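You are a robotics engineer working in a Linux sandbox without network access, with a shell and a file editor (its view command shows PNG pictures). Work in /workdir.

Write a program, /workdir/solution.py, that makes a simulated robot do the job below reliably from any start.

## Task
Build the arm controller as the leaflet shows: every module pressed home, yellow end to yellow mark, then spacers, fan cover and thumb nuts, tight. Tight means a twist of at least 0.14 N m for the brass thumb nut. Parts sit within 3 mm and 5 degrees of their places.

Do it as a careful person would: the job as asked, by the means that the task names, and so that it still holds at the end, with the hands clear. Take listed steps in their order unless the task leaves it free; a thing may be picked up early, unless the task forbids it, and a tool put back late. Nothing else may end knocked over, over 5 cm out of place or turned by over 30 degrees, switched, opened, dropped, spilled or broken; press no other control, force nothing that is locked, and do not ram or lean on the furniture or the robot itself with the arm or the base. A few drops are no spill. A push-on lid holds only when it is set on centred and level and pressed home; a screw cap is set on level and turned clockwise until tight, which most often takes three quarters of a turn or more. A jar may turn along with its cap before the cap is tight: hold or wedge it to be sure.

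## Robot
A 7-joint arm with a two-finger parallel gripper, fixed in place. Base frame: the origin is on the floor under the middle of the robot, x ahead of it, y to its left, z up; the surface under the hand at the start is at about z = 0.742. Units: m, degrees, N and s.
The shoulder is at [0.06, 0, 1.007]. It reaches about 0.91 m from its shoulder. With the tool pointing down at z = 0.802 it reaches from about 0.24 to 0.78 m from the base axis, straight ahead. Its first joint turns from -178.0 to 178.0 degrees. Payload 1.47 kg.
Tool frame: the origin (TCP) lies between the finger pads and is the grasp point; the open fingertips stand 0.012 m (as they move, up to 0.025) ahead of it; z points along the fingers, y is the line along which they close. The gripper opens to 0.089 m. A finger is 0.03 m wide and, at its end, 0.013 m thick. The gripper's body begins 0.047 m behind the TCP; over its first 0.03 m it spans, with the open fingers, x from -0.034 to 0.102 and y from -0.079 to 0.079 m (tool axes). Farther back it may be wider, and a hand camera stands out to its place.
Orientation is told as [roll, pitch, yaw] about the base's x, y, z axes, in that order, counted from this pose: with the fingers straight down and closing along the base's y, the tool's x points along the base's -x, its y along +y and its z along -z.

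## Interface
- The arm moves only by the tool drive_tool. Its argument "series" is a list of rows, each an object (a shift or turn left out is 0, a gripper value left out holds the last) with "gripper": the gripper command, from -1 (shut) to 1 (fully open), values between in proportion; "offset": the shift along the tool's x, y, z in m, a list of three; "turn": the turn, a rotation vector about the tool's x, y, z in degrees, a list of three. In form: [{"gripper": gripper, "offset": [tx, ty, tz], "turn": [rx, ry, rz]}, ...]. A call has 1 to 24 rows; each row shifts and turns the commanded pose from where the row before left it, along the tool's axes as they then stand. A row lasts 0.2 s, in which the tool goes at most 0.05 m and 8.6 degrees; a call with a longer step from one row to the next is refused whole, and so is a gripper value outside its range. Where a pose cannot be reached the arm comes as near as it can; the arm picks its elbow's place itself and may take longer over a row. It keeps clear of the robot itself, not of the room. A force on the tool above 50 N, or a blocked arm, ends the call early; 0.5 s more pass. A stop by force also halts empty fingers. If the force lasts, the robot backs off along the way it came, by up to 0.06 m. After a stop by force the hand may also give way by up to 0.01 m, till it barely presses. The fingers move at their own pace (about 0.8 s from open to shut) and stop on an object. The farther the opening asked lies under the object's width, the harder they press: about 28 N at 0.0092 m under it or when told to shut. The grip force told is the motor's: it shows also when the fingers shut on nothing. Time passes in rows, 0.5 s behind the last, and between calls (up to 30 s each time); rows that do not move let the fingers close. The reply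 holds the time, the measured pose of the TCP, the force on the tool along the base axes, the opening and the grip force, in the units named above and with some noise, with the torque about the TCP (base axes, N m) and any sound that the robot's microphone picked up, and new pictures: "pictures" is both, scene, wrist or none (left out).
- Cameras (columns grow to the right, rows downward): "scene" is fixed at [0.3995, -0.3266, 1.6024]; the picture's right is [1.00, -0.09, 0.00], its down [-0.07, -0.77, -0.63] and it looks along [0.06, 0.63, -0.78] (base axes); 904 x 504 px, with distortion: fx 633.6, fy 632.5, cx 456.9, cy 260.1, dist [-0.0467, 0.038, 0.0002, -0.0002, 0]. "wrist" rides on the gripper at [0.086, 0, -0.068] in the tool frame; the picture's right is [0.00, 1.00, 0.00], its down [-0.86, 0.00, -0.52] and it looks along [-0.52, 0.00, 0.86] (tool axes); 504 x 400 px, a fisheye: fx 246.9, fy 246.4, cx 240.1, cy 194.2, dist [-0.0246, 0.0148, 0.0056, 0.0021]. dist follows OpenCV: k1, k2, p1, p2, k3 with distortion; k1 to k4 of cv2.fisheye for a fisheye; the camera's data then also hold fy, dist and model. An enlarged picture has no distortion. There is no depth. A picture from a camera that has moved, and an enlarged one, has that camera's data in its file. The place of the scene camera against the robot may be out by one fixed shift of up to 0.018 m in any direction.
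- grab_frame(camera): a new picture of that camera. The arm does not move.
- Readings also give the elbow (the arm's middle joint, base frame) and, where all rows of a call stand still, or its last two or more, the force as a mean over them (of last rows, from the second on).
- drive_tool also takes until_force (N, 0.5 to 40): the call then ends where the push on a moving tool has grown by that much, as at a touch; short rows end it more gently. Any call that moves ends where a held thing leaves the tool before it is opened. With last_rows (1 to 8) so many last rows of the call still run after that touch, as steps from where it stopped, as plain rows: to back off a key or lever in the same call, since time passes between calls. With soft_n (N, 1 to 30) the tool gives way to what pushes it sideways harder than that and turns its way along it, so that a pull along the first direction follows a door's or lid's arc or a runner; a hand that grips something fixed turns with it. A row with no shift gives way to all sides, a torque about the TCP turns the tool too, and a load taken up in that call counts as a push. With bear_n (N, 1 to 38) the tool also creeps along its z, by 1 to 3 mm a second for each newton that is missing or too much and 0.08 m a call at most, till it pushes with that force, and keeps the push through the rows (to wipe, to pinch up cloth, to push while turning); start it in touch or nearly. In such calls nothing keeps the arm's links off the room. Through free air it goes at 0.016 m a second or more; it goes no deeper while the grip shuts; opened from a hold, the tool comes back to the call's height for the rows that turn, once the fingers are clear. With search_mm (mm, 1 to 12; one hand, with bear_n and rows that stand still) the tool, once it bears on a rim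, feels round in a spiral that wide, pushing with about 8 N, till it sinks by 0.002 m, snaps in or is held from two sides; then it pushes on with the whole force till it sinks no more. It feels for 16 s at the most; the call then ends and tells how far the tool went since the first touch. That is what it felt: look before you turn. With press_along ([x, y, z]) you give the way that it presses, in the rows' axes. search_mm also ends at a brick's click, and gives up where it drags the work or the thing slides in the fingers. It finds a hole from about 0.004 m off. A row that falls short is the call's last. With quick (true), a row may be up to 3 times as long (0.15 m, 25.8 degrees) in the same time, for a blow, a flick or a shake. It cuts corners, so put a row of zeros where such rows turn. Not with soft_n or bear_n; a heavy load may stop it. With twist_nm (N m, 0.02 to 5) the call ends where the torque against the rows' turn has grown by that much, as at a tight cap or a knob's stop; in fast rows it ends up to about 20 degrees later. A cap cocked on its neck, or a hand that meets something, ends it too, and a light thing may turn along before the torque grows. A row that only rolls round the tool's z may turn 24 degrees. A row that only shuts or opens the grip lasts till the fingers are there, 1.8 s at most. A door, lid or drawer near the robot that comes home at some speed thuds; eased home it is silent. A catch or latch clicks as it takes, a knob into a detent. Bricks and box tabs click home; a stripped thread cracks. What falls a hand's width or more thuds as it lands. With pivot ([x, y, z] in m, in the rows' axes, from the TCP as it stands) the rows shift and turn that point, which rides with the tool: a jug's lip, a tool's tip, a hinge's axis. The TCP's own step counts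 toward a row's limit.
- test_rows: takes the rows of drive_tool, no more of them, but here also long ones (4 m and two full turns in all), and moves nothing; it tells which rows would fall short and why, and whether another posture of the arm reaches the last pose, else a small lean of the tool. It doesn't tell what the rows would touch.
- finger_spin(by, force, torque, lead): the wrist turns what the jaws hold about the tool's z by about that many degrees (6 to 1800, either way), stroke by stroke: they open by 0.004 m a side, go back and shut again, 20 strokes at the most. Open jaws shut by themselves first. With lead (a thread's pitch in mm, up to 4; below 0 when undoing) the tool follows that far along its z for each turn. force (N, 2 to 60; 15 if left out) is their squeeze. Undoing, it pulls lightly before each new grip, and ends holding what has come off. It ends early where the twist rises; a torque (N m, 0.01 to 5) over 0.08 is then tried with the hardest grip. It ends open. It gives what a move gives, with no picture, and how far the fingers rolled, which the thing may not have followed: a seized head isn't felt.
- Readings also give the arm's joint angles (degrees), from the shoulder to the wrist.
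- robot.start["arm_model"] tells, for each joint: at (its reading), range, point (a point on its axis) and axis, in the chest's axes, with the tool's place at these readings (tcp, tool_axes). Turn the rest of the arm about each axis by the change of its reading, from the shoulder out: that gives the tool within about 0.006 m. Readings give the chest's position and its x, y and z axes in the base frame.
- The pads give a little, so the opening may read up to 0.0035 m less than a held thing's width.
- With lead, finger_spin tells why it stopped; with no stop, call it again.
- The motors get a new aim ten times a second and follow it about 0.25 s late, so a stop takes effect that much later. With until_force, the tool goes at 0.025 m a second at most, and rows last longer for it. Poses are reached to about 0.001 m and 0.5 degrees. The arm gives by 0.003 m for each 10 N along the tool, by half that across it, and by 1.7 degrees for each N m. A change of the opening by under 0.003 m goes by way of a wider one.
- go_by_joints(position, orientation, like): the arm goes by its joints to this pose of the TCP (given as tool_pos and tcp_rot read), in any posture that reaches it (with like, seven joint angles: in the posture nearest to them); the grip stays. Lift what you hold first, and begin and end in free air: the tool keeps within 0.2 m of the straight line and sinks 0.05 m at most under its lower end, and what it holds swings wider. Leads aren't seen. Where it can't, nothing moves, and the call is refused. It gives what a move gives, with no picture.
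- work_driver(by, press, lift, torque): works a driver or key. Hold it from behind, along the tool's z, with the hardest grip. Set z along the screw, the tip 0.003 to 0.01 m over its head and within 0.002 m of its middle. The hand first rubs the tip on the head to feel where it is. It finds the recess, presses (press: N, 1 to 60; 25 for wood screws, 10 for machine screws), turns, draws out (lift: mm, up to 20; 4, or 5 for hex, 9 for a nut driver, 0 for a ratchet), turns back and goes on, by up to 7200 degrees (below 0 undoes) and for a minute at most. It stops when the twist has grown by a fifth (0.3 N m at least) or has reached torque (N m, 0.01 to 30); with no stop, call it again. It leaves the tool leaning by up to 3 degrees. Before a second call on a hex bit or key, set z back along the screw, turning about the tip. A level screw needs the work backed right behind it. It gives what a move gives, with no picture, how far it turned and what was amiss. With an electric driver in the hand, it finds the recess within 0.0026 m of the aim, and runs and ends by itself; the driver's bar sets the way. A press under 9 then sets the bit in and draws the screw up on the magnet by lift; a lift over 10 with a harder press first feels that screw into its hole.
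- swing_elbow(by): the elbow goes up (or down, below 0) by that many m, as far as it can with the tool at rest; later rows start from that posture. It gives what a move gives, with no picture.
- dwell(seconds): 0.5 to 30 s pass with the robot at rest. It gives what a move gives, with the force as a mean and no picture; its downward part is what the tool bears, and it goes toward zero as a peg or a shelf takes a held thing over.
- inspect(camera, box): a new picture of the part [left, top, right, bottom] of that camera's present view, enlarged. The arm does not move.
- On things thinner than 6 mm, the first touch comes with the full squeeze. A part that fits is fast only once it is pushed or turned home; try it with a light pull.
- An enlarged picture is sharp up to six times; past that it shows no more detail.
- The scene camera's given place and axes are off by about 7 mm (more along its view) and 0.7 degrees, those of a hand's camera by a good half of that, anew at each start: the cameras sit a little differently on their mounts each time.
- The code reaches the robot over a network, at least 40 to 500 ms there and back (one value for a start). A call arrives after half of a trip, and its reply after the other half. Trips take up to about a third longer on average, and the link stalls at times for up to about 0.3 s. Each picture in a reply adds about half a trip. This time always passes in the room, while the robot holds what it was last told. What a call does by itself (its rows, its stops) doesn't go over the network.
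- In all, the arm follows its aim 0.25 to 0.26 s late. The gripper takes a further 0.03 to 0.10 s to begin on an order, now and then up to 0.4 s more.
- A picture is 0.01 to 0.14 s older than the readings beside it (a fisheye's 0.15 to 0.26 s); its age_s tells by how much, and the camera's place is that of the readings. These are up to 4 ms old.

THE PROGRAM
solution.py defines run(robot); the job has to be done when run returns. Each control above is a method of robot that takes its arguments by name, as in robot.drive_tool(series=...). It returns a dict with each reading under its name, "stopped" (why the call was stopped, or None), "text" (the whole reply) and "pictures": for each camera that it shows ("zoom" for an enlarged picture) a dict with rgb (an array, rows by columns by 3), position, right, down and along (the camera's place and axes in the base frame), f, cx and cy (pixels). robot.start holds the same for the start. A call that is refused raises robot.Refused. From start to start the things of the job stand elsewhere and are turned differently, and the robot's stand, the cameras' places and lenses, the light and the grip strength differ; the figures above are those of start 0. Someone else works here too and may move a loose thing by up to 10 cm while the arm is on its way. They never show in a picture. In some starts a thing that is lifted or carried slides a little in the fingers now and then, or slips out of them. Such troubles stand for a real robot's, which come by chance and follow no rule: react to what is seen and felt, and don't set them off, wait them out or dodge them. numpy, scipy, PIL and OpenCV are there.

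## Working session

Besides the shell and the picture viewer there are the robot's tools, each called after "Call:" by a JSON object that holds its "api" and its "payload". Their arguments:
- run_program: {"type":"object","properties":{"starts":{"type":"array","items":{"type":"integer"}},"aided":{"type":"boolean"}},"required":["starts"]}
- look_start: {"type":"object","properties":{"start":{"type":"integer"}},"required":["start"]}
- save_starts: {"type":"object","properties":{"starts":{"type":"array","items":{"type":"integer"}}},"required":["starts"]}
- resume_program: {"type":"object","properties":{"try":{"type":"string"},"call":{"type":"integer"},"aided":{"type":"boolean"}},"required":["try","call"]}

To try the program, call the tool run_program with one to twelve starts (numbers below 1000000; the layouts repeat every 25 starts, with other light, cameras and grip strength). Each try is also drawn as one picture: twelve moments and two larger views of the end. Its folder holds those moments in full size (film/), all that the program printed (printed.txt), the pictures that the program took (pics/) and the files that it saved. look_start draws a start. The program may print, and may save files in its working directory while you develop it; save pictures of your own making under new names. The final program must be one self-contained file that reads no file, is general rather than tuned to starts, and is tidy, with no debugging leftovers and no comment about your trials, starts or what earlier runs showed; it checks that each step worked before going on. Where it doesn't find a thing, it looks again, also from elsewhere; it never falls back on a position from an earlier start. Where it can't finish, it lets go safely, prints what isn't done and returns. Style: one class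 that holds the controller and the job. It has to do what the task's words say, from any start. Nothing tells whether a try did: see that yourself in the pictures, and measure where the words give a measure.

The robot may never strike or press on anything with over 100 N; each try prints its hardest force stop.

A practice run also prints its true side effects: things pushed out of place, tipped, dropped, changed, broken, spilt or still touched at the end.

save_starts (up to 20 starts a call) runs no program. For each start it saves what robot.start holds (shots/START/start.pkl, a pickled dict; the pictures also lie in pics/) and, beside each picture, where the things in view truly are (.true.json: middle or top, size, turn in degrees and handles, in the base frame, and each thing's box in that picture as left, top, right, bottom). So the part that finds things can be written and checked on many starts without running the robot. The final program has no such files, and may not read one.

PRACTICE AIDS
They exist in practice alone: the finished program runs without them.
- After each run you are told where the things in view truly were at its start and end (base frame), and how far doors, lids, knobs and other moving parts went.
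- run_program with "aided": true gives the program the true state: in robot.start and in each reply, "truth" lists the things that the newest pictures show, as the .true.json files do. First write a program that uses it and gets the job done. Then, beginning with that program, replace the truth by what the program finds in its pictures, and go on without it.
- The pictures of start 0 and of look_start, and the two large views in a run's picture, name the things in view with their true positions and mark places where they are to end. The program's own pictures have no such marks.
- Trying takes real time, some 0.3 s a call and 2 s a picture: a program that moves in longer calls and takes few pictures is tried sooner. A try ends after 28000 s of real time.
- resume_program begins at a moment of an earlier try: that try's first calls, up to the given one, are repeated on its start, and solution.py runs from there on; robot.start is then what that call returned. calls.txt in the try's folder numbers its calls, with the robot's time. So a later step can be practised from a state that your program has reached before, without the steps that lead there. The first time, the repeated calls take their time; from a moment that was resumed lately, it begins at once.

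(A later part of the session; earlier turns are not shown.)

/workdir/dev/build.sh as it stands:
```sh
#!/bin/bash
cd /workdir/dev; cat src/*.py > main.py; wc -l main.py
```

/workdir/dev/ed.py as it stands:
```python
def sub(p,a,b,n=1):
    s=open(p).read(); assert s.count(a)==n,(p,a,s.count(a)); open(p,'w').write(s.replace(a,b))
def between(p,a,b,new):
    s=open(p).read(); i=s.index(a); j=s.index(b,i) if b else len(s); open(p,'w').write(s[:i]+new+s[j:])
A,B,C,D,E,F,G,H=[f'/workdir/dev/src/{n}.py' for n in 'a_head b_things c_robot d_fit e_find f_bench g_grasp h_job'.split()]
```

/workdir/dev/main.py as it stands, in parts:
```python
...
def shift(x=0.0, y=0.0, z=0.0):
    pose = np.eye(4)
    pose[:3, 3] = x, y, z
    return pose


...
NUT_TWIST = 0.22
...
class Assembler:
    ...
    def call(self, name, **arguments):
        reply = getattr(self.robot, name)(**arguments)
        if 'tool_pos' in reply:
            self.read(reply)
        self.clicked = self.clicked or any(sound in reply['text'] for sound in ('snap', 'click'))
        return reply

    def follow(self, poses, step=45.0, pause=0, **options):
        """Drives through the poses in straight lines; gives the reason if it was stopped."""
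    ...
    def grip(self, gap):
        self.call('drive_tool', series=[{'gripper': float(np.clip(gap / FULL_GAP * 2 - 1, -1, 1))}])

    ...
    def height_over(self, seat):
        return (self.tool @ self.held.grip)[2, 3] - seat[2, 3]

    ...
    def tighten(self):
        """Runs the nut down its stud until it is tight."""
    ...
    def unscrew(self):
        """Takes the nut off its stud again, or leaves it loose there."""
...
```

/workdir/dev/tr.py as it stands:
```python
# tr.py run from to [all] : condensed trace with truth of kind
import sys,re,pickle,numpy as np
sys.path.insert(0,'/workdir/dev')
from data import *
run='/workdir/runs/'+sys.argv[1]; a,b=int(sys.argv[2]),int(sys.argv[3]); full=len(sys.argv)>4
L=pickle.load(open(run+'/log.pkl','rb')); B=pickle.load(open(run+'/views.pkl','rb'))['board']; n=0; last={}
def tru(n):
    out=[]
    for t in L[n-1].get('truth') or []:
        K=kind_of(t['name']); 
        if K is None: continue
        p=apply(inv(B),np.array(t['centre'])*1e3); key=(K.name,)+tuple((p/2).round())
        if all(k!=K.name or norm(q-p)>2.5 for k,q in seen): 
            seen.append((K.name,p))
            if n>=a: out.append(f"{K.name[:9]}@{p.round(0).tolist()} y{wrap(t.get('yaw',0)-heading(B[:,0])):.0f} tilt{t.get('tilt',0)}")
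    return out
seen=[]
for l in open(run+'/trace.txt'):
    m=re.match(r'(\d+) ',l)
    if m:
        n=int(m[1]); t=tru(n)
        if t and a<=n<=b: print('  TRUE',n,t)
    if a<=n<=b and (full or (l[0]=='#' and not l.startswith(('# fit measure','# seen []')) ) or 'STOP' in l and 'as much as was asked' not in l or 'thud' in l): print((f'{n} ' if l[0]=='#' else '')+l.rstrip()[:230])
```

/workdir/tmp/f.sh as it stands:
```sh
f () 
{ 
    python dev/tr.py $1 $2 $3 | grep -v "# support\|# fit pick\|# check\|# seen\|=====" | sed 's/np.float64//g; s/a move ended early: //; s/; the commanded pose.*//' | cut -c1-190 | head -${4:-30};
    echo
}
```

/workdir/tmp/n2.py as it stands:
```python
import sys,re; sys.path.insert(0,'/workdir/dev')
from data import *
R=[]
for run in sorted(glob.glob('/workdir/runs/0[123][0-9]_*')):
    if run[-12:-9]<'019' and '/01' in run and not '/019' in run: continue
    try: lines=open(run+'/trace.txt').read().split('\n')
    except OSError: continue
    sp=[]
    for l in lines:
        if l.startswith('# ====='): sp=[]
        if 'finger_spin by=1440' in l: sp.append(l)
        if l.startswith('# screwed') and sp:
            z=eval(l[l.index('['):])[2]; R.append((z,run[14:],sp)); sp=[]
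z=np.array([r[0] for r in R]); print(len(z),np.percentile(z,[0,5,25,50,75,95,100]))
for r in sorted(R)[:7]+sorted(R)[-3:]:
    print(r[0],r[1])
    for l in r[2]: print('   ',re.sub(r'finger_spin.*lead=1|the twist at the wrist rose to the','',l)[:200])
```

```bash
cd /workdir; python tmp/n2.py; sed -n 105,175p dev/src/b_things.py; cat dev/dev.py
```

```text
116 [-3.66 -2.48 -0.9  -0.01  0.6   1.56 10.21]
-3.66 031_start347
    600  t1616.3 [360.1, -98.1, 817.3] [0.4, -0.1, -0.1] gap 33.0 ['fingers rolled: 1100.0', 'strokes: 7']
    601  t1685.0 [360.6, -98.3, 813.1] [0.2, -0.6, -1.0] gap 32.0 ['fingers rolled: 1080.0', 'strokes: 7']
    602  t1713.8 [359.6, -98.4, 812.4] [-0.8, -0.2, 90.6] gap 31.9 STOP  torque asked for ['mean force: [-1.22, -0.21, -0.04]', 'fingers rolled: 132.0', 'strokes: 3']
-3.18 030_start319
    1094  t2187.0 [512.1, 232.0, 815.9] [0.0, 0.4, 49.6] gap 32.0 ['fingers rolled: 1130.0', 'strokes: 7']
    1095  t2253.3 [512.0, 232.1, 813.3] [0.7, 0.1, 153.4] gap 32.7 ['fingers rolled: 844.0', 'strokes: 7']
    1096  t2279.9 [511.4, 231.9, 812.6] [0.6, -0.3, -178.5] gap 33.2 STOP  torque asked for ['fingers rolled: 144.0', 'strokes: 4']
-3.12 029_start306
    1070  t2485.2 [199.5, 380.3, 817.2] [0.2, -0.2, 95.0] gap 32.6 ['fingers rolled: 1090.0', 'strokes: 7']
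    1071  t2562.6 [200.0, 380.0, 812.9] [-0.1, 0.2, 155.1] gap 32.6 ['fingers rolled: 881.0', 'strokes: 8']
    1072  t2575.8 [199.6, 379.8, 812.8] [-0.1, 0.0, 125.7] gap 32.6 STOP  torque asked for ['fingers rolled: 18.0', 'strokes: 2']
-3.1 031_start352
    469  t1208.9 [360.3, -148.6, 817.9] [0.8, -0.1, -7.1] gap 32.9 ['fingers rolled: 1090.0', 'strokes: 7']
    470  t1277.6 [361.2, -148.1, 814.0] [0.4, -0.5, -7.5] gap 33.2 ['fingers rolled: 1080.0', 'strokes: 7']
    471  t1297.4 [360.6, -148.8, 813.0] [-0.3, 0.8, 148.0] gap 31.9 STOP  torque asked for ['fingers rolled: 11.0', 'strokes: 2']
-2.83 031_start330
    614  t1660.2 [305.2, 274.4, 817.0] [-0.5, -0.3, 71.2] gap 32.6 ['fingers rolled: 1110.0', 'strokes: 7']
    615  t1739.2 [305.4, 273.7, 812.6] [-0.1, 0.1, 114.3] gap 33.0 ['fingers rolled: 1037.0', 'strokes: 8']
    616  t1763.7 [305.3, 274.0, 812.6] [0.1, 0.1, -120.0] gap 32.5 STOP  torque asked for ['fingers rolled: 109.0', 'strokes: 3']
-2.74 025_start245
    1310  t2839.2 [234.8, 344.9, 816.1] [0.3, -0.3, 95.1] gap 32.7 ['fingers rolled: 1080.0', 'strokes: 7']
    1311  t2906.6 [235.5, 344.3, 813.8] [-0.3, -0.9, 135.0] gap 32.7 ['fingers rolled: 906.0', 'strokes: 7']
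    1312  t2926.9 [235.3, 343.9, 813.3] [0.0, 0.9, -68.1] gap 34.5 STOP  torque asked for ['fingers rolled: 21.0', 'strokes: 2']
-2.4 019_start162
    836  t1742.1 [582.4, 302.6, 816.5] [-0.3, -0.4, 30.0] gap 32.6 ['fingers rolled: 1110.0', 'strokes: 7']
    837  t1809.3 [582.9, 302.6, 813.7] [0.1, 0.4, 108.5] gap 32.9 ['fingers rolled: 881.0', 'strokes: 7']
    838  t1835.8 [581.5, 302.0, 812.6] [0.1, -0.3, -150.9] gap 33.3 STOP  torque asked for ['fingers rolled: 139.0', 'strokes: 3']
1.86 031_start352
    305  t590.9 [476.0, 27.9, 819.3] [0.2, -0.3, 33.4] gap 32.8 ['fingers rolled: 1110.0', 'strokes: 7']
    306  t659.4 [475.7, 27.9, 817.7] [-0.7, -0.5, 33.1] gap 33.1 ['fingers rolled: 1080.0', 'strokes: 7']
    307  t678.4 [476.1, 27.9, 817.5] [0.3, 0.7, -160.6] gap 32.3 STOP  torque asked for ['fingers rolled: 11.0', 'strokes: 2']
2.15 019_start157
    950  t1796.9 [457.5, 427.5, 820.0] [-0.1, 0.1, 39.1] gap 33.1 ['fingers rolled: 1120.0', 'strokes: 7']
    951  t1862.4 [458.0, 427.3, 818.4] [0.4, -0.3, 172.5] gap 32.5 STOP  torque asked for ['fingers rolled: 820.0', 'strokes: 7']
10.21 024_start212
    1191  t2438.7 [501.3, 220.6, 814.5] [0.5, 0.3, 9.2] gap 32.6 ['fingers rolled: 1130.0', 'strokes: 7']
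    1192  t2498.3 [500.6, 220.6, 812.9] [0.2, 0.1, 8.5] gap 33.2 ['fingers rolled: 720.0', 'strokes: 7']
    1193  t2524.9 [501.1, 220.7, 812.6] [-0.3, -0.5, -171.0] gap 21.5 Mz0.11 STOP the force on the tool passed its limit at 50 N (the readings are from after the stop) ['stops so far: 1, the hardest at 50
RELAY = kind('orange relay', [block(0, side * 6, 15, *row) for side in (-1, 1)
                              for row in ((0.6, 0, 6, 'pins'), (2.5, 5.8, 6, 'black'))]
             + [block(0, 0, 18.8, 15.4, 6, 21.6, 'orange')], turns=2, width=15.4, hold=(0, 10, 0))
PLUG = kind('green plug', [block(0, 0, 17.2, 10, 0, 6.8, 'green'), block(0, 0, 20.7, 14.7, 6.8, 20.6, 'green')]
            + [rod(x, 0, 3.7, 20.6, 20.7, 'metal') for x in (-6, 0, 6)], turns=2, width=14.7, hold=(0, 10, 0))
SPACER = kind('spacer', [rod(0, 0, 14, 0, 32, 'white'), rod(0, 0, 7.5, 32, 32.05, 'white')],
              turns=0, width=14, hold=(0, 16, 0))
NUT = kind('thumb nut', [rod(0, 0, 12.8, 0, 3, 'brass'), rod(0, 0, 21.5, 3, 12, 'brass')]
           + [rod(0, 0, 6.4, height, height + 0.05, 'brass') for height in (-0.05, 12)],
           turns=0, width=21.5, hold=(0, 2.5, 0))
HUB_TOP = 22.0
STUDS = [(-88, 58), (88, 58), (88, -58), (-88, -58)]
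COVER = kind('fan cover', [block(0, 0, 40, 40, 3, 23.3, 'black'), block(0, 0, 200, 140, 2.9, 3, 'clear')]
             + [rod(u, v, 9, 2.9, 3, 'clear') for u, v in STUDS], turns=2, spacing=2.5, width=40, hold=(0, 7, 0),
             boxes=[((-100, -70, 0), (100, 70, 3)), ((-20, -20, 3), (20, 20, 23))])
KINDS = [RED, PURPLE, POWER, RADIO, PROCESSOR, RELAY, PLUG, SPACER, COVER, NUT]

STUD_TOP = 41.5
COVER_TOP = 35.0
BOARD_HEIGHT = 11.0
DRIVER_PLACES = [(RED, -51), (PURPLE, -17), (PURPLE, 17), (RED, 51)]
SOCKETS = [(u, 36, 21.65, 6.35) for _, u in DRIVER_PLACES] + [
    (-52, -3, 39.7, 7.62), (3, -3, 25.4, 8.27), (55, -3, 31.3, 8.93), (18, -43, 16.3, 6), (52, -43, 16.3, 6)]
MARKS = [(u - 13.3, 36) for _, u in DRIVER_PLACES] + [(-76.4, -3), (-14.25, -3), (34.4, -3)]
BOARD = kind('board', [block(0, 0, 222.3, 150.4, -7.0, -6.9, 'white'), block(0, 0, 195.5, 135.5, -0.1, 0, 'laminate')]
             + [block(u, 50.5, 20.3, 7.15, 0, 0.05, part.name.split()[0]) for part, u in DRIVER_PLACES]
             + [block(u, v, 2.94, 14.2, 0, 0.05, 'yellow') for u, v in MARKS]
             + [block(u, v + side * row, length, 4.43, 0, 8, 'black')
                for u, v, length, row in SOCKETS for side in (-1, 1)]
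             + [block(u, -43, 22.5, 14.7, 0, 8.3, 'green') for u in (-52, -18)]
             + [rod(u, v, 6, 0, STUD_TOP) for u, v in STUDS], spacing=3,
             boxes=[((-111, -75, -11), (111, 75, -7)), ((-98, -68, -7), (98, 68, 0)), ((-64, -51, 0), (-6, -35, 8))]
             + [((u - length / 2, v - row - 2.2, 0), (u + length / 2, v + row + 2.2, 8))
                for u, v, length, row in SOCKETS]
             + [((u - 3, v - 3, 0), (u + 3, v + 3, STUD_TOP)) for u, v in STUDS])
MARKINGS = kind('board', [solid if solid.colour in ('white', 'red', 'yellow') else altered(solid, colour=None)
                          for solid in BOARD.solids], spacing=2, warm=True)
LEAFLET = kind('leaflet', [block(0, 148.5, 420, 297, 0, 0.1, 'white')], spacing=4, warm=True)

# The leaflet's steps in their order: each part and its place on the board.
PLACES = ([(shape, (u, 36, 2)) for shape, u in DRIVER_PLACES]
          + [(POWER, (55, -3, 2)), (RADIO, (3, -3, 2)), (PROCESSOR, (-52, -3, 2))]
          + [(RELAY, (u, -43, 2)) for u in (18, 52)] + [(PLUG, (u, -43, 2)) for u in (-52, -18)]
          + [(SPACER, (u, v, 0)) for u, v in STUDS] + [(COVER, (0, 0, 32))]
          + [(NUT, (u, v, COVER_TOP)) for u, v in STUDS])
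SOCKET_TOP = 8.3
CARRY_HEIGHT = 65.0
NUT_TWIST = 0.22
DOUBTFUL, SURE = 0.7, 0.82

STANCES = [(-40, 75), (-45, 45), (-25, 25), (2, 25), (-25, 25), (0, 1)]
TABLE = 742.0
FULL_GAP = 89.0
FINGER = np.r_[skin((-16, 0, -42), (16, 13, 0), 4), skin((-12, 0, -72), (12, 32, -40), 8)]
HAND = np.concatenate([skin(low, high, 14) for low, high in (
    ((-7, -87, -92), (7, 87, -44)), ((-29, -52, -85), (31, 52, -47)), ((-37, -52, -155), (37, 52, -85)),
    ((70, -14, -100), (110, 14, -60)), ((37, -8, -130), (80, 8, -95)), ((-58, -18, -121), (-33, 18, -83)),
    ((-38, -45, -300), (38, 45, -155)))])

"""Development runner: the real program with a trace."""
import os; os.environ['OMP_NUM_THREADS']=os.environ['OPENBLAS_NUM_THREADS']='1'
import sys; sys.path.insert(0,'/workdir/dev')
import pickle, traceback, time
import main
from main import *
from trace import Trace
cv2.setNumThreads(1)
def f(x,n=1): return np.round(np.asarray(x,float),n).tolist()
class Dev(Assembler):
    def __init__(s,robot):
        s.tr=Trace(robot); s.views=[]; s.depth=0; super().__init__(s.tr)
    def uv(s,p): return f(apply(inv(s.board),p),0)
    def say(s,p): return f'{p.kind.name[:9]}@{s.uv(middle(p))[:2]} y{heading((inv(s.board)@p.pose)[:,0]):.0f}'+(f' up{p.pose[2,2]:.2f}' if p.pose[2,2]<.999 else '')+(f' m{p.quality:.2f}' if hasattr(p,'quality') else '')+(f' t{p.trust:.2f}' if hasattr(p,'trust') else '')
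    def look(s,*a,**k):
        v=super().look(*a,**k); v.call=len(s.tr.log)
        s.views.append(dict({k:x for k,x in vars(v).items() if k!='rgb'},caller=[x.name for x in traceback.extract_stack()[-2::-1][:6]],held=None if s.held is None else (s.held.kind.name,s.held.grip),done=len(s.fitted),board=s.board,truth=s.tr.log[-1].get('truth')))
        return v
    def fit(s,views,shape,pose,*a,**k):
        r=super().fit(views,shape,pose,*a,**k); c=sys._getframe(1).f_code.co_name
        if c not in('verify','fitted'): s.tr.note('fit',c,shape.name,'q%.2f'%r[2],f(difference(pose,r[0]),2))
        return r
    def verify(s,view,sheet,shape,pose,*a,**k):
        r=super().verify(view,sheet,shape,pose,*a,**k); c=sys._getframe(1).f_code.co_name
        if c!='refined': s.tr.note('verify',c,s.say(r),f(difference(pose,r.pose),2))
        return r
    def sightings(s,*a,**k):
        r=super().sightings(*a,**k); s.tr.note('seen',[s.say(p) for p in r if p.trust>.55]); return r
    def try_grasp(s,part,way,stance,o):
        r=super().try_grasp(part,way,stance,o); r.stance=stance; return r
    def plan_moving(s,p):
        r=super().plan_moving(p); s.tr.note('moving',s.say(p),r and f'{f(r.stance,0)} room {r.room:.0f} w {r.width:.0f} fall {r.fall:.1f} up {r.final[2,2]:.2f}'); return r
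    def plan_clearing(s,p):
        s.tr.note('clearing for',s.say(p)); r=super().plan_clearing(p); s.tr.note('clearing',s.say(r[0])); return r
    def fit_part(s,shape):
        s.tr.note('=====',len(s.fitted),shape.name); s.snap()
        try: return super().fit_part(shape)
        except s.mishaps as e: s.tr.note('!!!!!',e, '' if isinstance(e,RuntimeError) else traceback.format_exc()[-600:]); raise
    def sink(s,seat,force):
        s.tr.note('miss',f((s.tool@s.held.grip)[:3,3]-seat[:3,3],2))
        try: return super().sink(seat,force)
        finally: s.tr.note('sunk',f((s.tool@s.held.grip)[:3,3]-seat[:3,3],2),s.clicked)
    def start_thread(s,seat):
        s.tr.note('miss',f((s.tool@s.held.grip)[:3,3]-seat[:3,3],2)); return super().start_thread(seat)
    def tighten(s):
        s.tr.note('tighten',f((s.tool@s.held.grip)[:3,3]-s.seat[:3,3],2))
        try: return super().tighten()
        finally: s.held and s.tr.note('screwed',f((s.tool@s.held.grip)[:3,3]-s.seat[:3,3],2))
    def study(s,p,shape):
        r=super().study(p,shape); s.tr.note('studied',s.say(r),'q%.2f'%r.quality,'z%.1f'%(apply(r.pose,r.kind.corners)[:,2].min()-s.table),[k.name[:4] for k in r.suspects]); return r
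    def search_board(s,shape):
        r=super().search_board(shape); s.tr.note('board search',r and (s.say(r),'z%.1f'%s.uv(middle(r))[2],'q%.2f'%r.quality)); return r
    def lie_of(s,views,sheets,shapes,point,*a):
        r=super().lie_of(views,sheets,shapes,point,*a)
        if sys._getframe(1).f_code.co_name=='search_board': s.tr.note('vote %.2f'%sys._getframe(1).f_locals['votes'].max(),s.uv(point),s.say(r),'q%.2f'%r.quality)
        return r
    def lie_of_cover(s,views,point):
        r=super().lie_of_cover(views,point); s.tr.note('cover',s.say(r),'z%.1f'%s.uv(middle(r))[2]); return r
    def seated(s,p,views):
        r=super().seated(p,views); s.tr.note('check',p.kind.name,r); return r
    def press_home(s,seat):
        n=len(s.tr.log); super().press_home(seat); s.tr.note('pressed',f(s.height_over(seat),2),[f(e['wrist_force'][2],0) for e in s.tr.log[n:] if 'wrist_force' in e])
    def support(s,*a):
        r=super().support(*a)
        if sys._getframe(2).f_code.co_name=='pick': s.tr.note('support %.2f'%(r[0]/(sum(r)+1)))
        return r
    def measure_grip(s):
        g=s.held.grip; super().measure_grip()
        if g is not s.held.grip: s.tr.note('SLID',f(s.held.grip[2,3]-g[2,3]))
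    def snap(s):
        name=lambda k:k.name
        s.tr.save(False); pickle.dump(dict(views=s.views,mount=s.mount,board=s.board,furniture=s.furniture,mat=s.mat,tiles=s.tiles),open('views.pkl','wb'))
        with open('states.pkl','ab') as o: pickle.dump((len(s.tr.log),dict(mount=s.mount,board=s.board,table=s.table,furniture=s.furniture,mat=s.mat,tiles=s.tiles,aim=s.aim,
            parts=[(p.kind.name,p.pose,p.trust) for p in s.parts],upset=[k.name for k in s.upset],fitted=[(p.kind.name,p.pose) for p in s.fitted])),o)
def run(robot,cls=Dev):
    a=cls(robot)
    try: a.work()
    except Exception as e: print('ENDED',len(a.fitted),repr(e)); a.tr.note(traceback.format_exc())
    finally: a.snap(); a.tr.save(); print('done',len(a.fitted),'t',a.tr.log[-1].get('t'),'cpu',round(time.process_time()))
```

```bash
cd /workdir; . tmp/f.sh; ls runs | tail -30 | tr '\n' ' '; grep -n -A22 "^ *1188 " runs/024_start212/trace.txt | cut -c1-260; cat dev/trace.py
```

```text
023_start23 023_start24 024_start20 024_start201 024_start204 024_start207 024_start21 024_start212 025_start238 025_start240 025_start244 025_start245 025_start247 025_start248 028_start247 029_start303 029_start306 029_start310 029_start314 029_start316 029_start317 030_start319 030_start322 030_start326 030_start333 030_start339 031_start330 031_start347 031_start352 031_start364 1598:1188 drive series=17 bear_n=3 t2367.0 [500.5, 220.6, 818.8] [0.0, -0.1, 59.8] gap 22.2 F[-0.6, -1.8, 3.8]
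1599-1189 drive series=1 until_force=2.5 t2368.2 [500.5, 220.6, 818.8] [0.0, -0.1, 59.6] gap 22.2 STOP stopped in row 1: the force on the tool changed by as much as was asked
1600-1190 drive series=1 until_force=4 t2369.1 [500.5, 220.6, 818.8] [0.0, 0.0, 60.1] gap 22.2
1601-1191 finger_spin by=1440 force=20 torque=0.22 lead=1 t2438.7 [501.3, 220.6, 814.5] [0.5, 0.3, 9.2] gap 32.6 ['fingers rolled: 1130.0', 'strokes: 7']
1602-1192 finger_spin by=1440 force=20 torque=0.22 lead=1 t2498.3 [500.6, 220.6, 812.9] [0.2, 0.1, 8.5] gap 33.2 ['fingers rolled: 720.0', 'strokes: 7']
1603-1193 finger_spin by=1440 force=20 torque=0.22 lead=1 t2524.9 [501.1, 220.7, 812.6] [-0.3, -0.5, -171.0] gap 21.5 Mz0.11 STOP the force on the tool passed its limit at 50 N (the readings are from after the stop) ['stops so far: 1, the hardest at 50 N', 'fi
1604-1194 finger_spin by=-1440 force=20 torque=0.44 lead=-1 t2589.2 [500.6, 220.9, 815.5] [-0.4, 0.5, 9.3] gap 33.4 ['stops so far: 1, the hardest at 50 N', 'fingers rolled: -900.0', 'strokes: 6']
1605-1195 finger_spin by=-1440 force=20 torque=0.44 lead=-1 t2659.1 [500.1, 220.7, 818.7] [-0.9, 0.3, 39.3] gap 32.4 ['stops so far: 1, the hardest at 50 N', 'fingers rolled: -930.0', 'strokes: 6']
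1606-1196 finger_spin by=-1440 force=20 torque=0.44 lead=-1 t2702.8 [499.9, 221.4, 825.1] [-0.9, -0.1, 39.5] gap 20.7 STOP it has come off its thread and is still held ['stops so far: 1, the hardest at 50 N', 'fingers rolled: -540.0', 'strokes: 4']
1607-# screwed [-0.09, 0.53, 10.21]
1608-# !!!!! the nut did not run down its stud 
1609-1197 drive series=2 until_force=20 t2705.8 [499.5, 222.3, 882.0] [-0.9, -0.1, 39.5] gap 20.7 ['stops so far: 1, the hardest at 50 N']
1610-1198 drive series=24 t2712.0 [537.4, 185.8, 832.5] [-3.0, -0.1, -96.2] gap 20.7 ['stops so far: 1, the hardest at 50 N']
1611-1199 drive series=12 t2715.1 [567.2, 161.9, 834.9] [0.2, 0.1, -164.0] gap 20.7 ['stops so far: 1, the hardest at 50 N']
1612-1200 drive series=3 t2716.4 [566.5, 162.6, 794.9] [0.2, 0.1, -163.9] gap 20.7 ['stops so far: 1, the hardest at 50 N']
1613-1201 drive series=1 until_force=2.5 t2718.6 [565.9, 162.3, 768.6] [0.2, 0.0, -163.9] gap 20.7 STOP stopped in row 1: the force on the tool changed by as much as was asked ['stops so far: 1, the hardest at 50 N']
1614-1202 drive series=1 g=29.2 t2719.7 [566.0, 162.3, 768.6] [0.2, 0.0, -163.9] gap 29.0 ['stops so far: 1, the hardest at 50 N']
1615-1203 drive series=4 t2721.2 [566.1, 162.6, 818.4] [0.2, 0.0, -163.9] gap 29.0 ['stops so far: 1, the hardest at 50 N']
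1616-# ===== 18 thumb nut
1617-1204 go_by_joints  t2722.9 [422.7, 279.9, 998.0] [0.0, 12.1, -142.3] gap 29.0 ['stops so far: 1, the hardest at 50 N']
1618-1205 dwell  t2724.1 [423.5, 279.6, 997.5] [-0.1, 12.0, -142.4] gap 29.0 ['stops so far: 1, the hardest at 50 N']
1619-1206 inspect box=[132, 2, 349, 219]
1620-1207 go_by_joints  t2728.5 [551.6, 154.4, 928.9] [0.2, 41.9, -67.2] gap 29.0 ['stops so far: 1, the hardest at 50 N']
"""Development wrapper: records each call of the program."""
import pickle, time, re, numpy as np
SKIP=('t','tool_pos','tcp_rot','wrist_force','moment','finger_gap','gripper_force','joint angles','elbow','chest position','chest axes',"joints allow a turn about the tool's z of",'stopped')
class Trace:
    def __init__(s,robot):
        s.r=robot; s.start=robot.start; s.Refused=robot.Refused; s.log=[]; s.f=open('trace.txt','w',buffering=1); s.t0=time.time(); s.cpu=time.process_time(); s.tag=''
    def note(s,*a): print('#',*a,file=s.f)
    def __getattr__(s,name):
        def f(**kw):
            cpu=time.process_time()-s.cpu
            try: r=getattr(s.r,name)(**kw)
            except s.Refused as e: s.note('refused',name,e); raise
            e={k:v for k,v in r.items() if k!='pictures'}
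            e['pictures']={c:{k:v for k,v in p.items() if k!='rgb'} for c,p in (r.get('pictures') or {}).items()}
            e.update(name=name,kw=kw,tag=s.tag); s.log.append(e)
            o=' '.join(f'{k}={v if k!="series" else len(v)}' for k,v in kw.items() if k not in('position','orientation','like','seconds','camera'))
            if 'series' in kw and 'gripper' in kw['series'][0]: o+=' g=%.1f'%((kw['series'][0]['gripper']+1)*44.5)
            line=f'{len(s.log)} {name.replace("drive_tool","drive")} {o}'
            if 'tool_pos' in r:
                ex=[l[:90] for l in r['text'].split('\n') if l.split(':')[0] not in SKIP and not l.startswith('stopped') and (not l.startswith('mean force') or max(map(abs,eval(l[11:])))>1.2)]
                line+=f" t{r['t']} {[round(v*1e3,1) for v in r['tool_pos']]} {r['tcp_rot']} gap {r['finger_gap']*1e3:.1f}"
                if np.abs(r['wrist_force']).max()>2: line+=f" F{r['wrist_force']}"
                if abs(r['moment'][2])>.07: line+=f" Mz{r['moment'][2]}"
                if r['stopped']: line+=' STOP '+re.sub(r'; the commanded.*','',r['stopped'])[:100]
                if ex: line+=' '+str(ex)
            if cpu>1: line+=f' cpu{cpu:.1f}'
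            print(line,file=s.f); s.cpu=time.process_time()
            return r
        return f
    def save(s,end=True): pickle.dump(s.log,open('log.pkl','wb')); end and s.note('real',round(time.time()-s.t0),'cpu',round(time.process_time()))
```

```bash
cd /workdir/dev; cat > /tmp/e.py <<'EOF'
from ed import *
between(H,'    def tighten(self):','    def unscrew(self):','''    def tighten(self):
        """Runs the nut down its stud until it is tight; a twist felt with the fingertips on the cover is no proof."""
        rolled, tight = 0, False
        for _ in range(7):
            reply = self.call('finger_spin', by=1440, force=20, torque=NUT_TWIST, lead=1)
            self.aim, rolled = self.tool, rolled + abs(reply['fingers rolled'])
            tight = 'torque asked' in (reply['stopped'] or '') and self.height_over(self.seat) > -1.5
            if tight or self.gap < 4:
                break
            self.grip(self.held.width + 11)
            self.follow([shift(z=3 - self.height_over(self.seat)) @ self.aim])
        if rolled < 3 * 360 or not tight:
            self.unscrew()
            raise RuntimeError('the nut did not run down its stud')

''')
EOF
PYTHONPATH=. python /tmp/e.py && ./build.sh; awk 'length>120' main.py; cat inj.py | head -60
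```

```text
1683 main.py
"""Practice only: opens the fingers now and then while a part is carried, to try the recovery."""
from dev import *
import dev
class Inject(Dev):
    P=0.12; MODES=['board']*4+['hover']*3+['any']*2; BUDGET=4500
    def __init__(s,robot):
        super().__init__(robot); s.rng=np.random.default_rng(int(abs(s.mount).sum()*1e4)%100000); s.mode=None; s.stats=[]
    def call(s,name,**kw):
        rows=kw.get('series')
        if name=='drive_tool' and s.held is not None and s.mode and 'gripper' not in rows[0]:
            who=[x.name for x in traceback.extract_stack()[-2::-1][:4]]; pose=s.aim
            for k,row in enumerate(rows):
                pose=pose@motion(np.r_[1e3*np.array(row.get('offset',[0,0,0])),row.get('turn',[0,0,0])])
                uv=abs(apply(inv(s.board),pose[:3,3])[:2]); over=(uv<(105,70)).all(); last=who[1]=='hover'
                if last or s.mode=='board' and over and s.rng.random()<.5 or s.mode=='any' and s.rng.random()<(.15 if s.held.kind is COVER else .07):
                    cut=[dict(r) for r in rows[:k+1]]; cut[-1]['gripper']=min(1,(s.gap+14)/44.5-1); cut+=[dict(r) for r in rows[k+1:k+2]]
                    s.tr.note('INJECT',s.mode,s.uv(pose[:3,3])); s.mode=None
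                    super().call(name,series=cut); r=dict(super().call(name,series=[{'gripper':-1.0}]))
                    if s.gap>4: s.grip(s.gap+7); s.aim=s.tool; s.follow([shift(z=40)@s.aim],step=15); s.grip(0)
                    r['stopped']='injected: the held thing left the tool'; return r
        return super().call(name,**kw)
    def persist(s,action,*args):
        if not args: s.why=[]; return super().persist(action)
        step,shape=args; t0=len(s.tr.log)
        if time.time()-s.tr.t0>s.BUDGET: raise LookupError('time budget')
        s.mode=mode=s.rng.choice(['any','any','board','hover'] if shape is COVER else s.MODES) if s.rng.random()<(1 if shape is COVER else s.P) else None
        if shape is NUT and s.rng.random()<.6: s.mode=mode='hover'
        s.block=shape is not COVER and not mode and s.rng.random()<.15
        s.why=[]; ok=False
        try: super().persist(action,*args); ok=True
        finally:
            s.tr.note('RESULT',step,shape.name,mode,ok,s.why); s.stats.append((bool(mode),ok))
            if not ok or len(s.why)>bool(mode): real_print(step,shape.name,mode,'ok' if ok else 'FAILED',s.why[bool(mode):][:6],f'calls {t0}-{len(s.tr.log)}')
    def work(s):
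        main.print=lambda *a:s.why.append(a[0][14:58]) if a[0].startswith('Trying') else real_print(*a)
        try: super().work()
        finally: real_print('drops',sum(m for m,o in s.stats),'recovered',sum(m and o for m,o in s.stats))
    def locate(s,shape):
        s.looks=0
        try: return super().locate(shape)
        finally: s.looks=-999
    looks=-999; block=False
    def blocked(s,p): return s.block and sys._getframe(2).f_code.co_name=='fetch' and any(o is not p and o.kind is not COVER and o.trust>SURE and norm(o.spot-p.spot)<70 for o in s.parts)
    def plan_fitting(s,p): return None if s.blocked(p) else super().plan_fitting(p)
    def plan_moving(s,p):
        if s.blocked(p): s.block=False; return None
        return super().plan_moving(p)
    def look_over(s,*a,**k):
        s.looks+=1
        if s.looks>26 or time.time()-s.tr.t0>s.BUDGET+900: raise LookupError('search cut short')
        return super().look_over(*a,**k)
real_print=print
def run(robot): dev.run(robot,Inject)
```

Call:
{"api": "run_program", "payload": {"starts": [377,391], "aided": true}}

```text
start 377: the program ran to its end; ended at 1690 s after 590 calls; force stops 0; side effects: none; picture: runs/032_start377/film.png
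truly, at the start (base frame, m): white cover spacer middle [0.538, -0.027, 0.758], turned 38.0 degrees; white cover spacer middle [0.383, 0.064, 0.758], turned 22.0 degrees; white cover spacer middle [0.328, -0.087, 0.758], turned 117.0 degrees; white cover spacer middle [0.519, 0.231, 0.758], turned -180.0 degrees; clear fan cover middle [0.374, 0.167, 0.753], turned 4.0 degrees; red driver module middle [0.396, -0.275, 0.753], turned -107.0 degrees; purple driver module middle [0.608, -0.304, 0.753], turned -164.0 degrees; purple driver module middle [0.546, -0.26, 0.753], turned 70.0 degrees; red driver module middle [0.387, -0.358, 0.753], turned -111.0 degrees; blue processor stick middle [0.5, -0.359, 0.749], turned 23.0 degrees; black radio module middle [0.315, -0.201, 0.749], turned 88.0 degrees; teal power module middle [0.268, -0.123, 0.752], turned 146.0 degrees; orange relay middle [0.427, -0.228, 0.753], turned 27.0 degrees; orange relay middle [0.304, -0.278, 0.753], turned 38.0 degrees; green terminal plug middle [0.276, -0.37, 0.752], turned 141.0 degrees; green terminal plug middle [0.31, 0.011, 0.752], turned 95.0 degrees
truly, at the end (base frame, m): white cover spacer middle [0.476, -0.149, 0.769], turned 71.0 degrees; white cover spacer middle [0.36, -0.148, 0.769], turned -69.0 degrees; white cover spacer middle [0.476, 0.028, 0.769], turned 166.0 degrees; white cover spacer middle [0.36, 0.027, 0.769], turned 149.0 degrees; clear fan cover middle [0.419, -0.061, 0.796], turned -90.0 degrees; red driver module middle [0.396, -0.275, 0.753], turned -107.0 degrees; purple driver module middle [0.608, -0.304, 0.753], turned -164.0 degrees; purple driver module middle [0.546, -0.26, 0.753], turned 70.0 degrees; red driver module middle [0.387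, -0.358, 0.753], turned -111.0 degrees; blue processor stick middle [0.5, -0.359, 0.749], turned 23.0 degrees; black radio module middle [0.315, -0.201, 0.749], turned 88.0 degrees; teal power module middle [0.268, -0.123, 0.752], turned 146.0 degrees; orange relay middle [0.427, -0.228, 0.753], turned 27.0 degrees; orange relay middle [0.304, -0.278, 0.753], turned 38.0 degrees; green terminal plug middle [0.276, -0.37, 0.752], turned 141.0 degrees; green terminal plug middle [0.31, 0.011, 0.752], turned 95.0 degrees
Giving up: nuts done.
Not fitted: red driver, purple driver, purple driver, red driver, teal power module, black radio module, blue processor, orange relay, orange relay, green plug, green plug
drops 4 recovered 4
done 9 t 1690.0 cpu 303

start 391: the program ran to its end; ended at 1683 s after 610 calls; force stops 0; side effects: none; picture: runs/032_start391/film.png
truly, at the start (base frame, m): white cover spacer middle [0.444, 0.46, 0.758], turned -94.0 degrees; white cover spacer middle [0.632, 0.379, 0.758], turned -138.0 degrees; white cover spacer middle [0.711, 0.31, 0.758], turned -160.0 degrees; white cover spacer middle [0.361, 0.298, 0.758], turned 127.0 degrees; clear fan cover middle [0.299, 0.477, 0.753], turned 37.0 degrees; red driver module middle [0.504, 0.463, 0.753], turned 175.0 degrees; purple driver module middle [0.41, 0.221, 0.753], turned 158.0 degrees; purple driver module middle [0.666, 0.085, 0.753], turned -110.0 degrees; red driver module middle [0.677, 0.291, 0.753], turned 129.0 degrees; blue processor stick middle [0.564, 0.441, 0.749], turned -177.0 degrees; black radio module middle [0.684, 0.188, 0.749], turned 99.0 degrees; teal power module middle [0.471, 0.176, 0.752], turned 120.0 degrees; orange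 relay middle [0.659, 0.329, 0.753], turned -110.0 degrees; orange relay middle [0.86, 0.224, 0.753], turned 62.0 degrees; green terminal plug middle [0.381, 0.256, 0.752], turned 159.0 degrees; green terminal plug middle [0.6, 0.067, 0.752], turned -158.0 degrees
truly, at the end (base frame, m): white cover spacer middle [0.536, 0.185, 0.769], turned -100.0 degrees; white cover spacer middle [0.494, 0.392, 0.769], turned -101.0 degrees; white cover spacer middle [0.412, 0.31, 0.769], turned 20.0 degrees; white cover spacer middle [0.618, 0.267, 0.769], turned 102.0 degrees; clear fan cover middle [0.516, 0.288, 0.796], turned -45.0 degrees; red driver module middle [0.504, 0.463, 0.753], turned 175.0 degrees; purple driver module middle [0.41, 0.221, 0.753], turned 158.0 degrees; purple driver module middle [0.666, 0.085, 0.753], turned -110.0 degrees; red driver module middle [0.677, 0.291, 0.753], turned 129.0 degrees; blue processor stick middle [0.564, 0.441, 0.749], turned -177.0 degrees; black radio module middle [0.684, 0.188, 0.749], turned 99.0 degrees; teal power module middle [0.471, 0.176, 0.752], turned 120.0 degrees; orange relay middle [0.659, 0.329, 0.753], turned -110.0 degrees; orange relay middle [0.86, 0.224, 0.753], turned 62.0 degrees; green terminal plug middle [0.381, 0.256, 0.752], turned 159.0 degrees; green terminal plug middle [0.6, 0.067, 0.752], turned -158.0 degrees
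Giving up: nuts done.
Not fitted: red driver, purple driver, purple driver, red driver, teal power module, black radio module, blue processor, orange relay, orange relay, green plug, green plug
drops 4 recovered 4
done 9 t 1683.3 cpu 315
```

```bash
cd /workdir; for r in runs/032_*; do grep -E "finger_spin|# screwed|# tighten|# !!!" -A0 $r/trace.txt | grep -v '^--' | sed 's/finger_spin by=1440 force=20 torque=0.22 lead=1//; s/the twist at the wrist rose to the//' | cut -c1-190; echo; done; grep -A7 -m2 "# tighten" runs/032_start377/trace.txt | cut -c1-200
```

```text
# !!!!! the thumb nut has slipped 
# tighten [0.12, -0.05, 5.25]
314  t615.8 [476.0, 27.5, 818.9] [0.5, -0.2, 24.9] gap 32.8 ['fingers rolled: 1100.0', 'strokes: 7']
317  t686.4 [476.1, 27.8, 817.4] [0.2, -0.6, 24.5] gap 33.4 ['fingers rolled: 1080.0', 'strokes: 7']
320  t706.8 [476.3, 27.7, 821.2] [-0.5, 0.5, -168.7] gap 32.0 STOP  torque asked for ['fingers rolled: 1.0', 'strokes: 2']
# screwed [1.07, 0.21, 4.46]
# !!!!! the thumb nut has slipped 
# tighten [-0.24, -0.25, 5.33]
400  t927.6 [475.9, -148.1, 820.0] [-0.4, 0.0, 2.2] gap 32.8 ['fingers rolled: 1080.0', 'strokes: 7']
403  t997.9 [476.0, -148.1, 815.7] [-0.3, 1.1, 1.2] gap 34.0 ['fingers rolled: 1080.0', 'strokes: 7']
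406  t1022.2 [476.3, -148.3, 818.7] [0.3, -0.3, 161.5] gap 33.2 STOP  torque asked for ['fingers rolled: 62.0', 'strokes: 2']
# screwed [1.0, -0.61, 2.92]
# !!!!! the thumb nut has slipped 
# tighten [-0.01, 0.07, 5.13]
485  t1259.7 [360.2, -148.3, 818.4] [0.0, -0.4, -7.7] gap 33.5 ['fingers rolled: 1100.0', 'strokes: 7']
488  t1330.0 [359.5, -147.9, 818.0] [-0.6, -0.4, -7.4] gap 32.7 ['fingers rolled: 1080.0', 'strokes: 7']
491  t1351.2 [359.0, -147.4, 820.0] [0.5, 0.5, 154.0] gap 32.7 STOP  torque asked for ['fingers rolled: 8.0', 'strokes: 2']
# screwed [-0.16, 0.03, 3.14]
# !!!!! the thumb nut has slipped 
# tighten [0.06, 0.05, 5.58]
575  t1591.8 [360.0, 27.7, 817.6] [0.4, -0.4, 24.3] gap 32.9 ['fingers rolled: 1090.0', 'strokes: 7']
578  t1670.3 [360.2, 27.9, 815.8] [0.3, -0.7, 51.7] gap 33.2 STOP  torque asked for ['fingers rolled: 1093.0', 'strokes: 8']
# screwed [0.49, 0.65, 0.09]

# !!!!! the thumb nut has slipped 
# tighten [0.08, 0.0, 5.88]
315  t621.6 [494.0, 392.6, 818.7] [0.5, -0.1, 32.7] gap 33.0 ['fingers rolled: 1150.0', 'strokes: 7']
318  t699.8 [493.7, 391.5, 816.1] [0.1, -0.6, 94.4] gap 33.2 STOP  torque asked for ['fingers rolled: 1052.0', 'strokes: 8']
# screwed [0.14, -0.67, 0.17]
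# !!!!! the thumb nut has slipped 
# tighten [0.03, 0.04, 5.7]
397  t915.1 [617.7, 267.3, 818.5] [0.1, -0.3, 23.6] gap 33.4 ['fingers rolled: 1160.0', 'strokes: 7']
400  t994.1 [618.3, 266.9, 817.2] [0.2, -1.1, 97.6] gap 33.3 STOP  torque asked for ['fingers rolled: 1052.0', 'strokes: 8']
# screwed [0.25, -0.29, 1.3]
# !!!!! the thumb nut has slipped 
# tighten [-0.05, 0.16, 5.8]
513  t1292.7 [535.2, 184.7, 818.0] [0.1, 0.1, 42.0] gap 33.2 ['fingers rolled: 1100.0', 'strokes: 7']
516  t1371.0 [536.0, 185.0, 815.3] [0.5, -0.5, 58.8] gap 32.4 STOP  torque asked for ['fingers rolled: 1082.0', 'strokes: 8']
# screwed [0.34, 0.34, 0.2]
# !!!!! the thumb nut has slipped 
# tighten [0.13, -0.05, 5.88]
595  t1585.1 [411.4, 309.9, 819.6] [-0.2, -0.7, 63.3] gap 32.5 ['fingers rolled: 1100.0', 'strokes: 7']
598  t1663.2 [411.4, 309.1, 814.6] [-0.8, -0.6, 100.2] gap 32.5 STOP  torque asked for ['fingers rolled: 1053.0', 'strokes: 8']
# screwed [0.28, -0.59, -1.22]

# tighten [0.12, -0.05, 5.25]
314 finger_spin by=1440 force=20 torque=0.22 lead=1 t615.8 [476.0, 27.5, 818.9] [0.5, -0.2, 24.9] gap 32.8 ['fingers rolled: 1100.0', 'strokes: 7']
315 drive series=1 g=32.9 t616.5 [476.0, 27.5, 818.9] [0.5, -0.2, 24.9] gap 32.8
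316 drive series=1 t617.3 [476.1, 27.5, 820.2] [0.5, -0.2, 24.9] gap 32.8
317 finger_spin by=1440 force=20 torque=0.22 lead=1 t686.4 [476.1, 27.8, 817.4] [0.2, -0.6, 24.5] gap 33.4 ['fingers rolled: 1080.0', 'strokes: 7']
318 drive series=1 g=32.9 t687.1 [476.1, 27.8, 817.4] [0.2, -0.6, 24.5] gap 33.4
319 drive series=1 t687.9 [475.8, 27.8, 820.9] [0.2, -0.6, 24.5] gap 33.4
320 finger_spin by=1440 force=20 torque=0.22 lead=1 t706.8 [476.3, 27.7, 821.2] [-0.5, 0.5, -168.7] gap 32.0 STOP the twist at the wrist rose to the torque asked for ['fingers rolled: 1.0', 'strokes: 
--
# tighten [-0.24, -0.25, 5.33]
400 finger_spin by=1440 force=20 torque=0.22 lead=1 t927.6 [475.9, -148.1, 820.0] [-0.4, 0.0, 2.2] gap 32.8 ['fingers rolled: 1080.0', 'strokes: 7']
401 drive series=1 g=33.2 t928.3 [475.9, -148.1, 820.0] [-0.4, 0.0, 2.2] gap 32.8
402 drive series=1 t929.1 [475.9, -148.1, 818.8] [-0.4, 0.0, 2.2] gap 32.8
403 finger_spin by=1440 force=20 torque=0.22 lead=1 t997.9 [476.0, -148.1, 815.7] [-0.3, 1.1, 1.2] gap 34.0 ['fingers rolled: 1080.0', 'strokes: 7']
404 drive series=1 g=33.2 t998.6 [476.0, -148.1, 815.7] [-0.3, 1.1, 1.2] gap 34.0
405 drive series=1 t999.4 [475.4, -148.9, 819.1] [-0.3, 1.0, 1.2] gap 34.0
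406 finger_spin by=1440 force=20 torque=0.22 lead=1 t1022.2 [476.3, -148.3, 818.7] [0.3, -0.3, 161.5] gap 33.2 STOP the twist at the wrist rose to the torque asked for ['fingers rolled: 62.0', 'stroke
```

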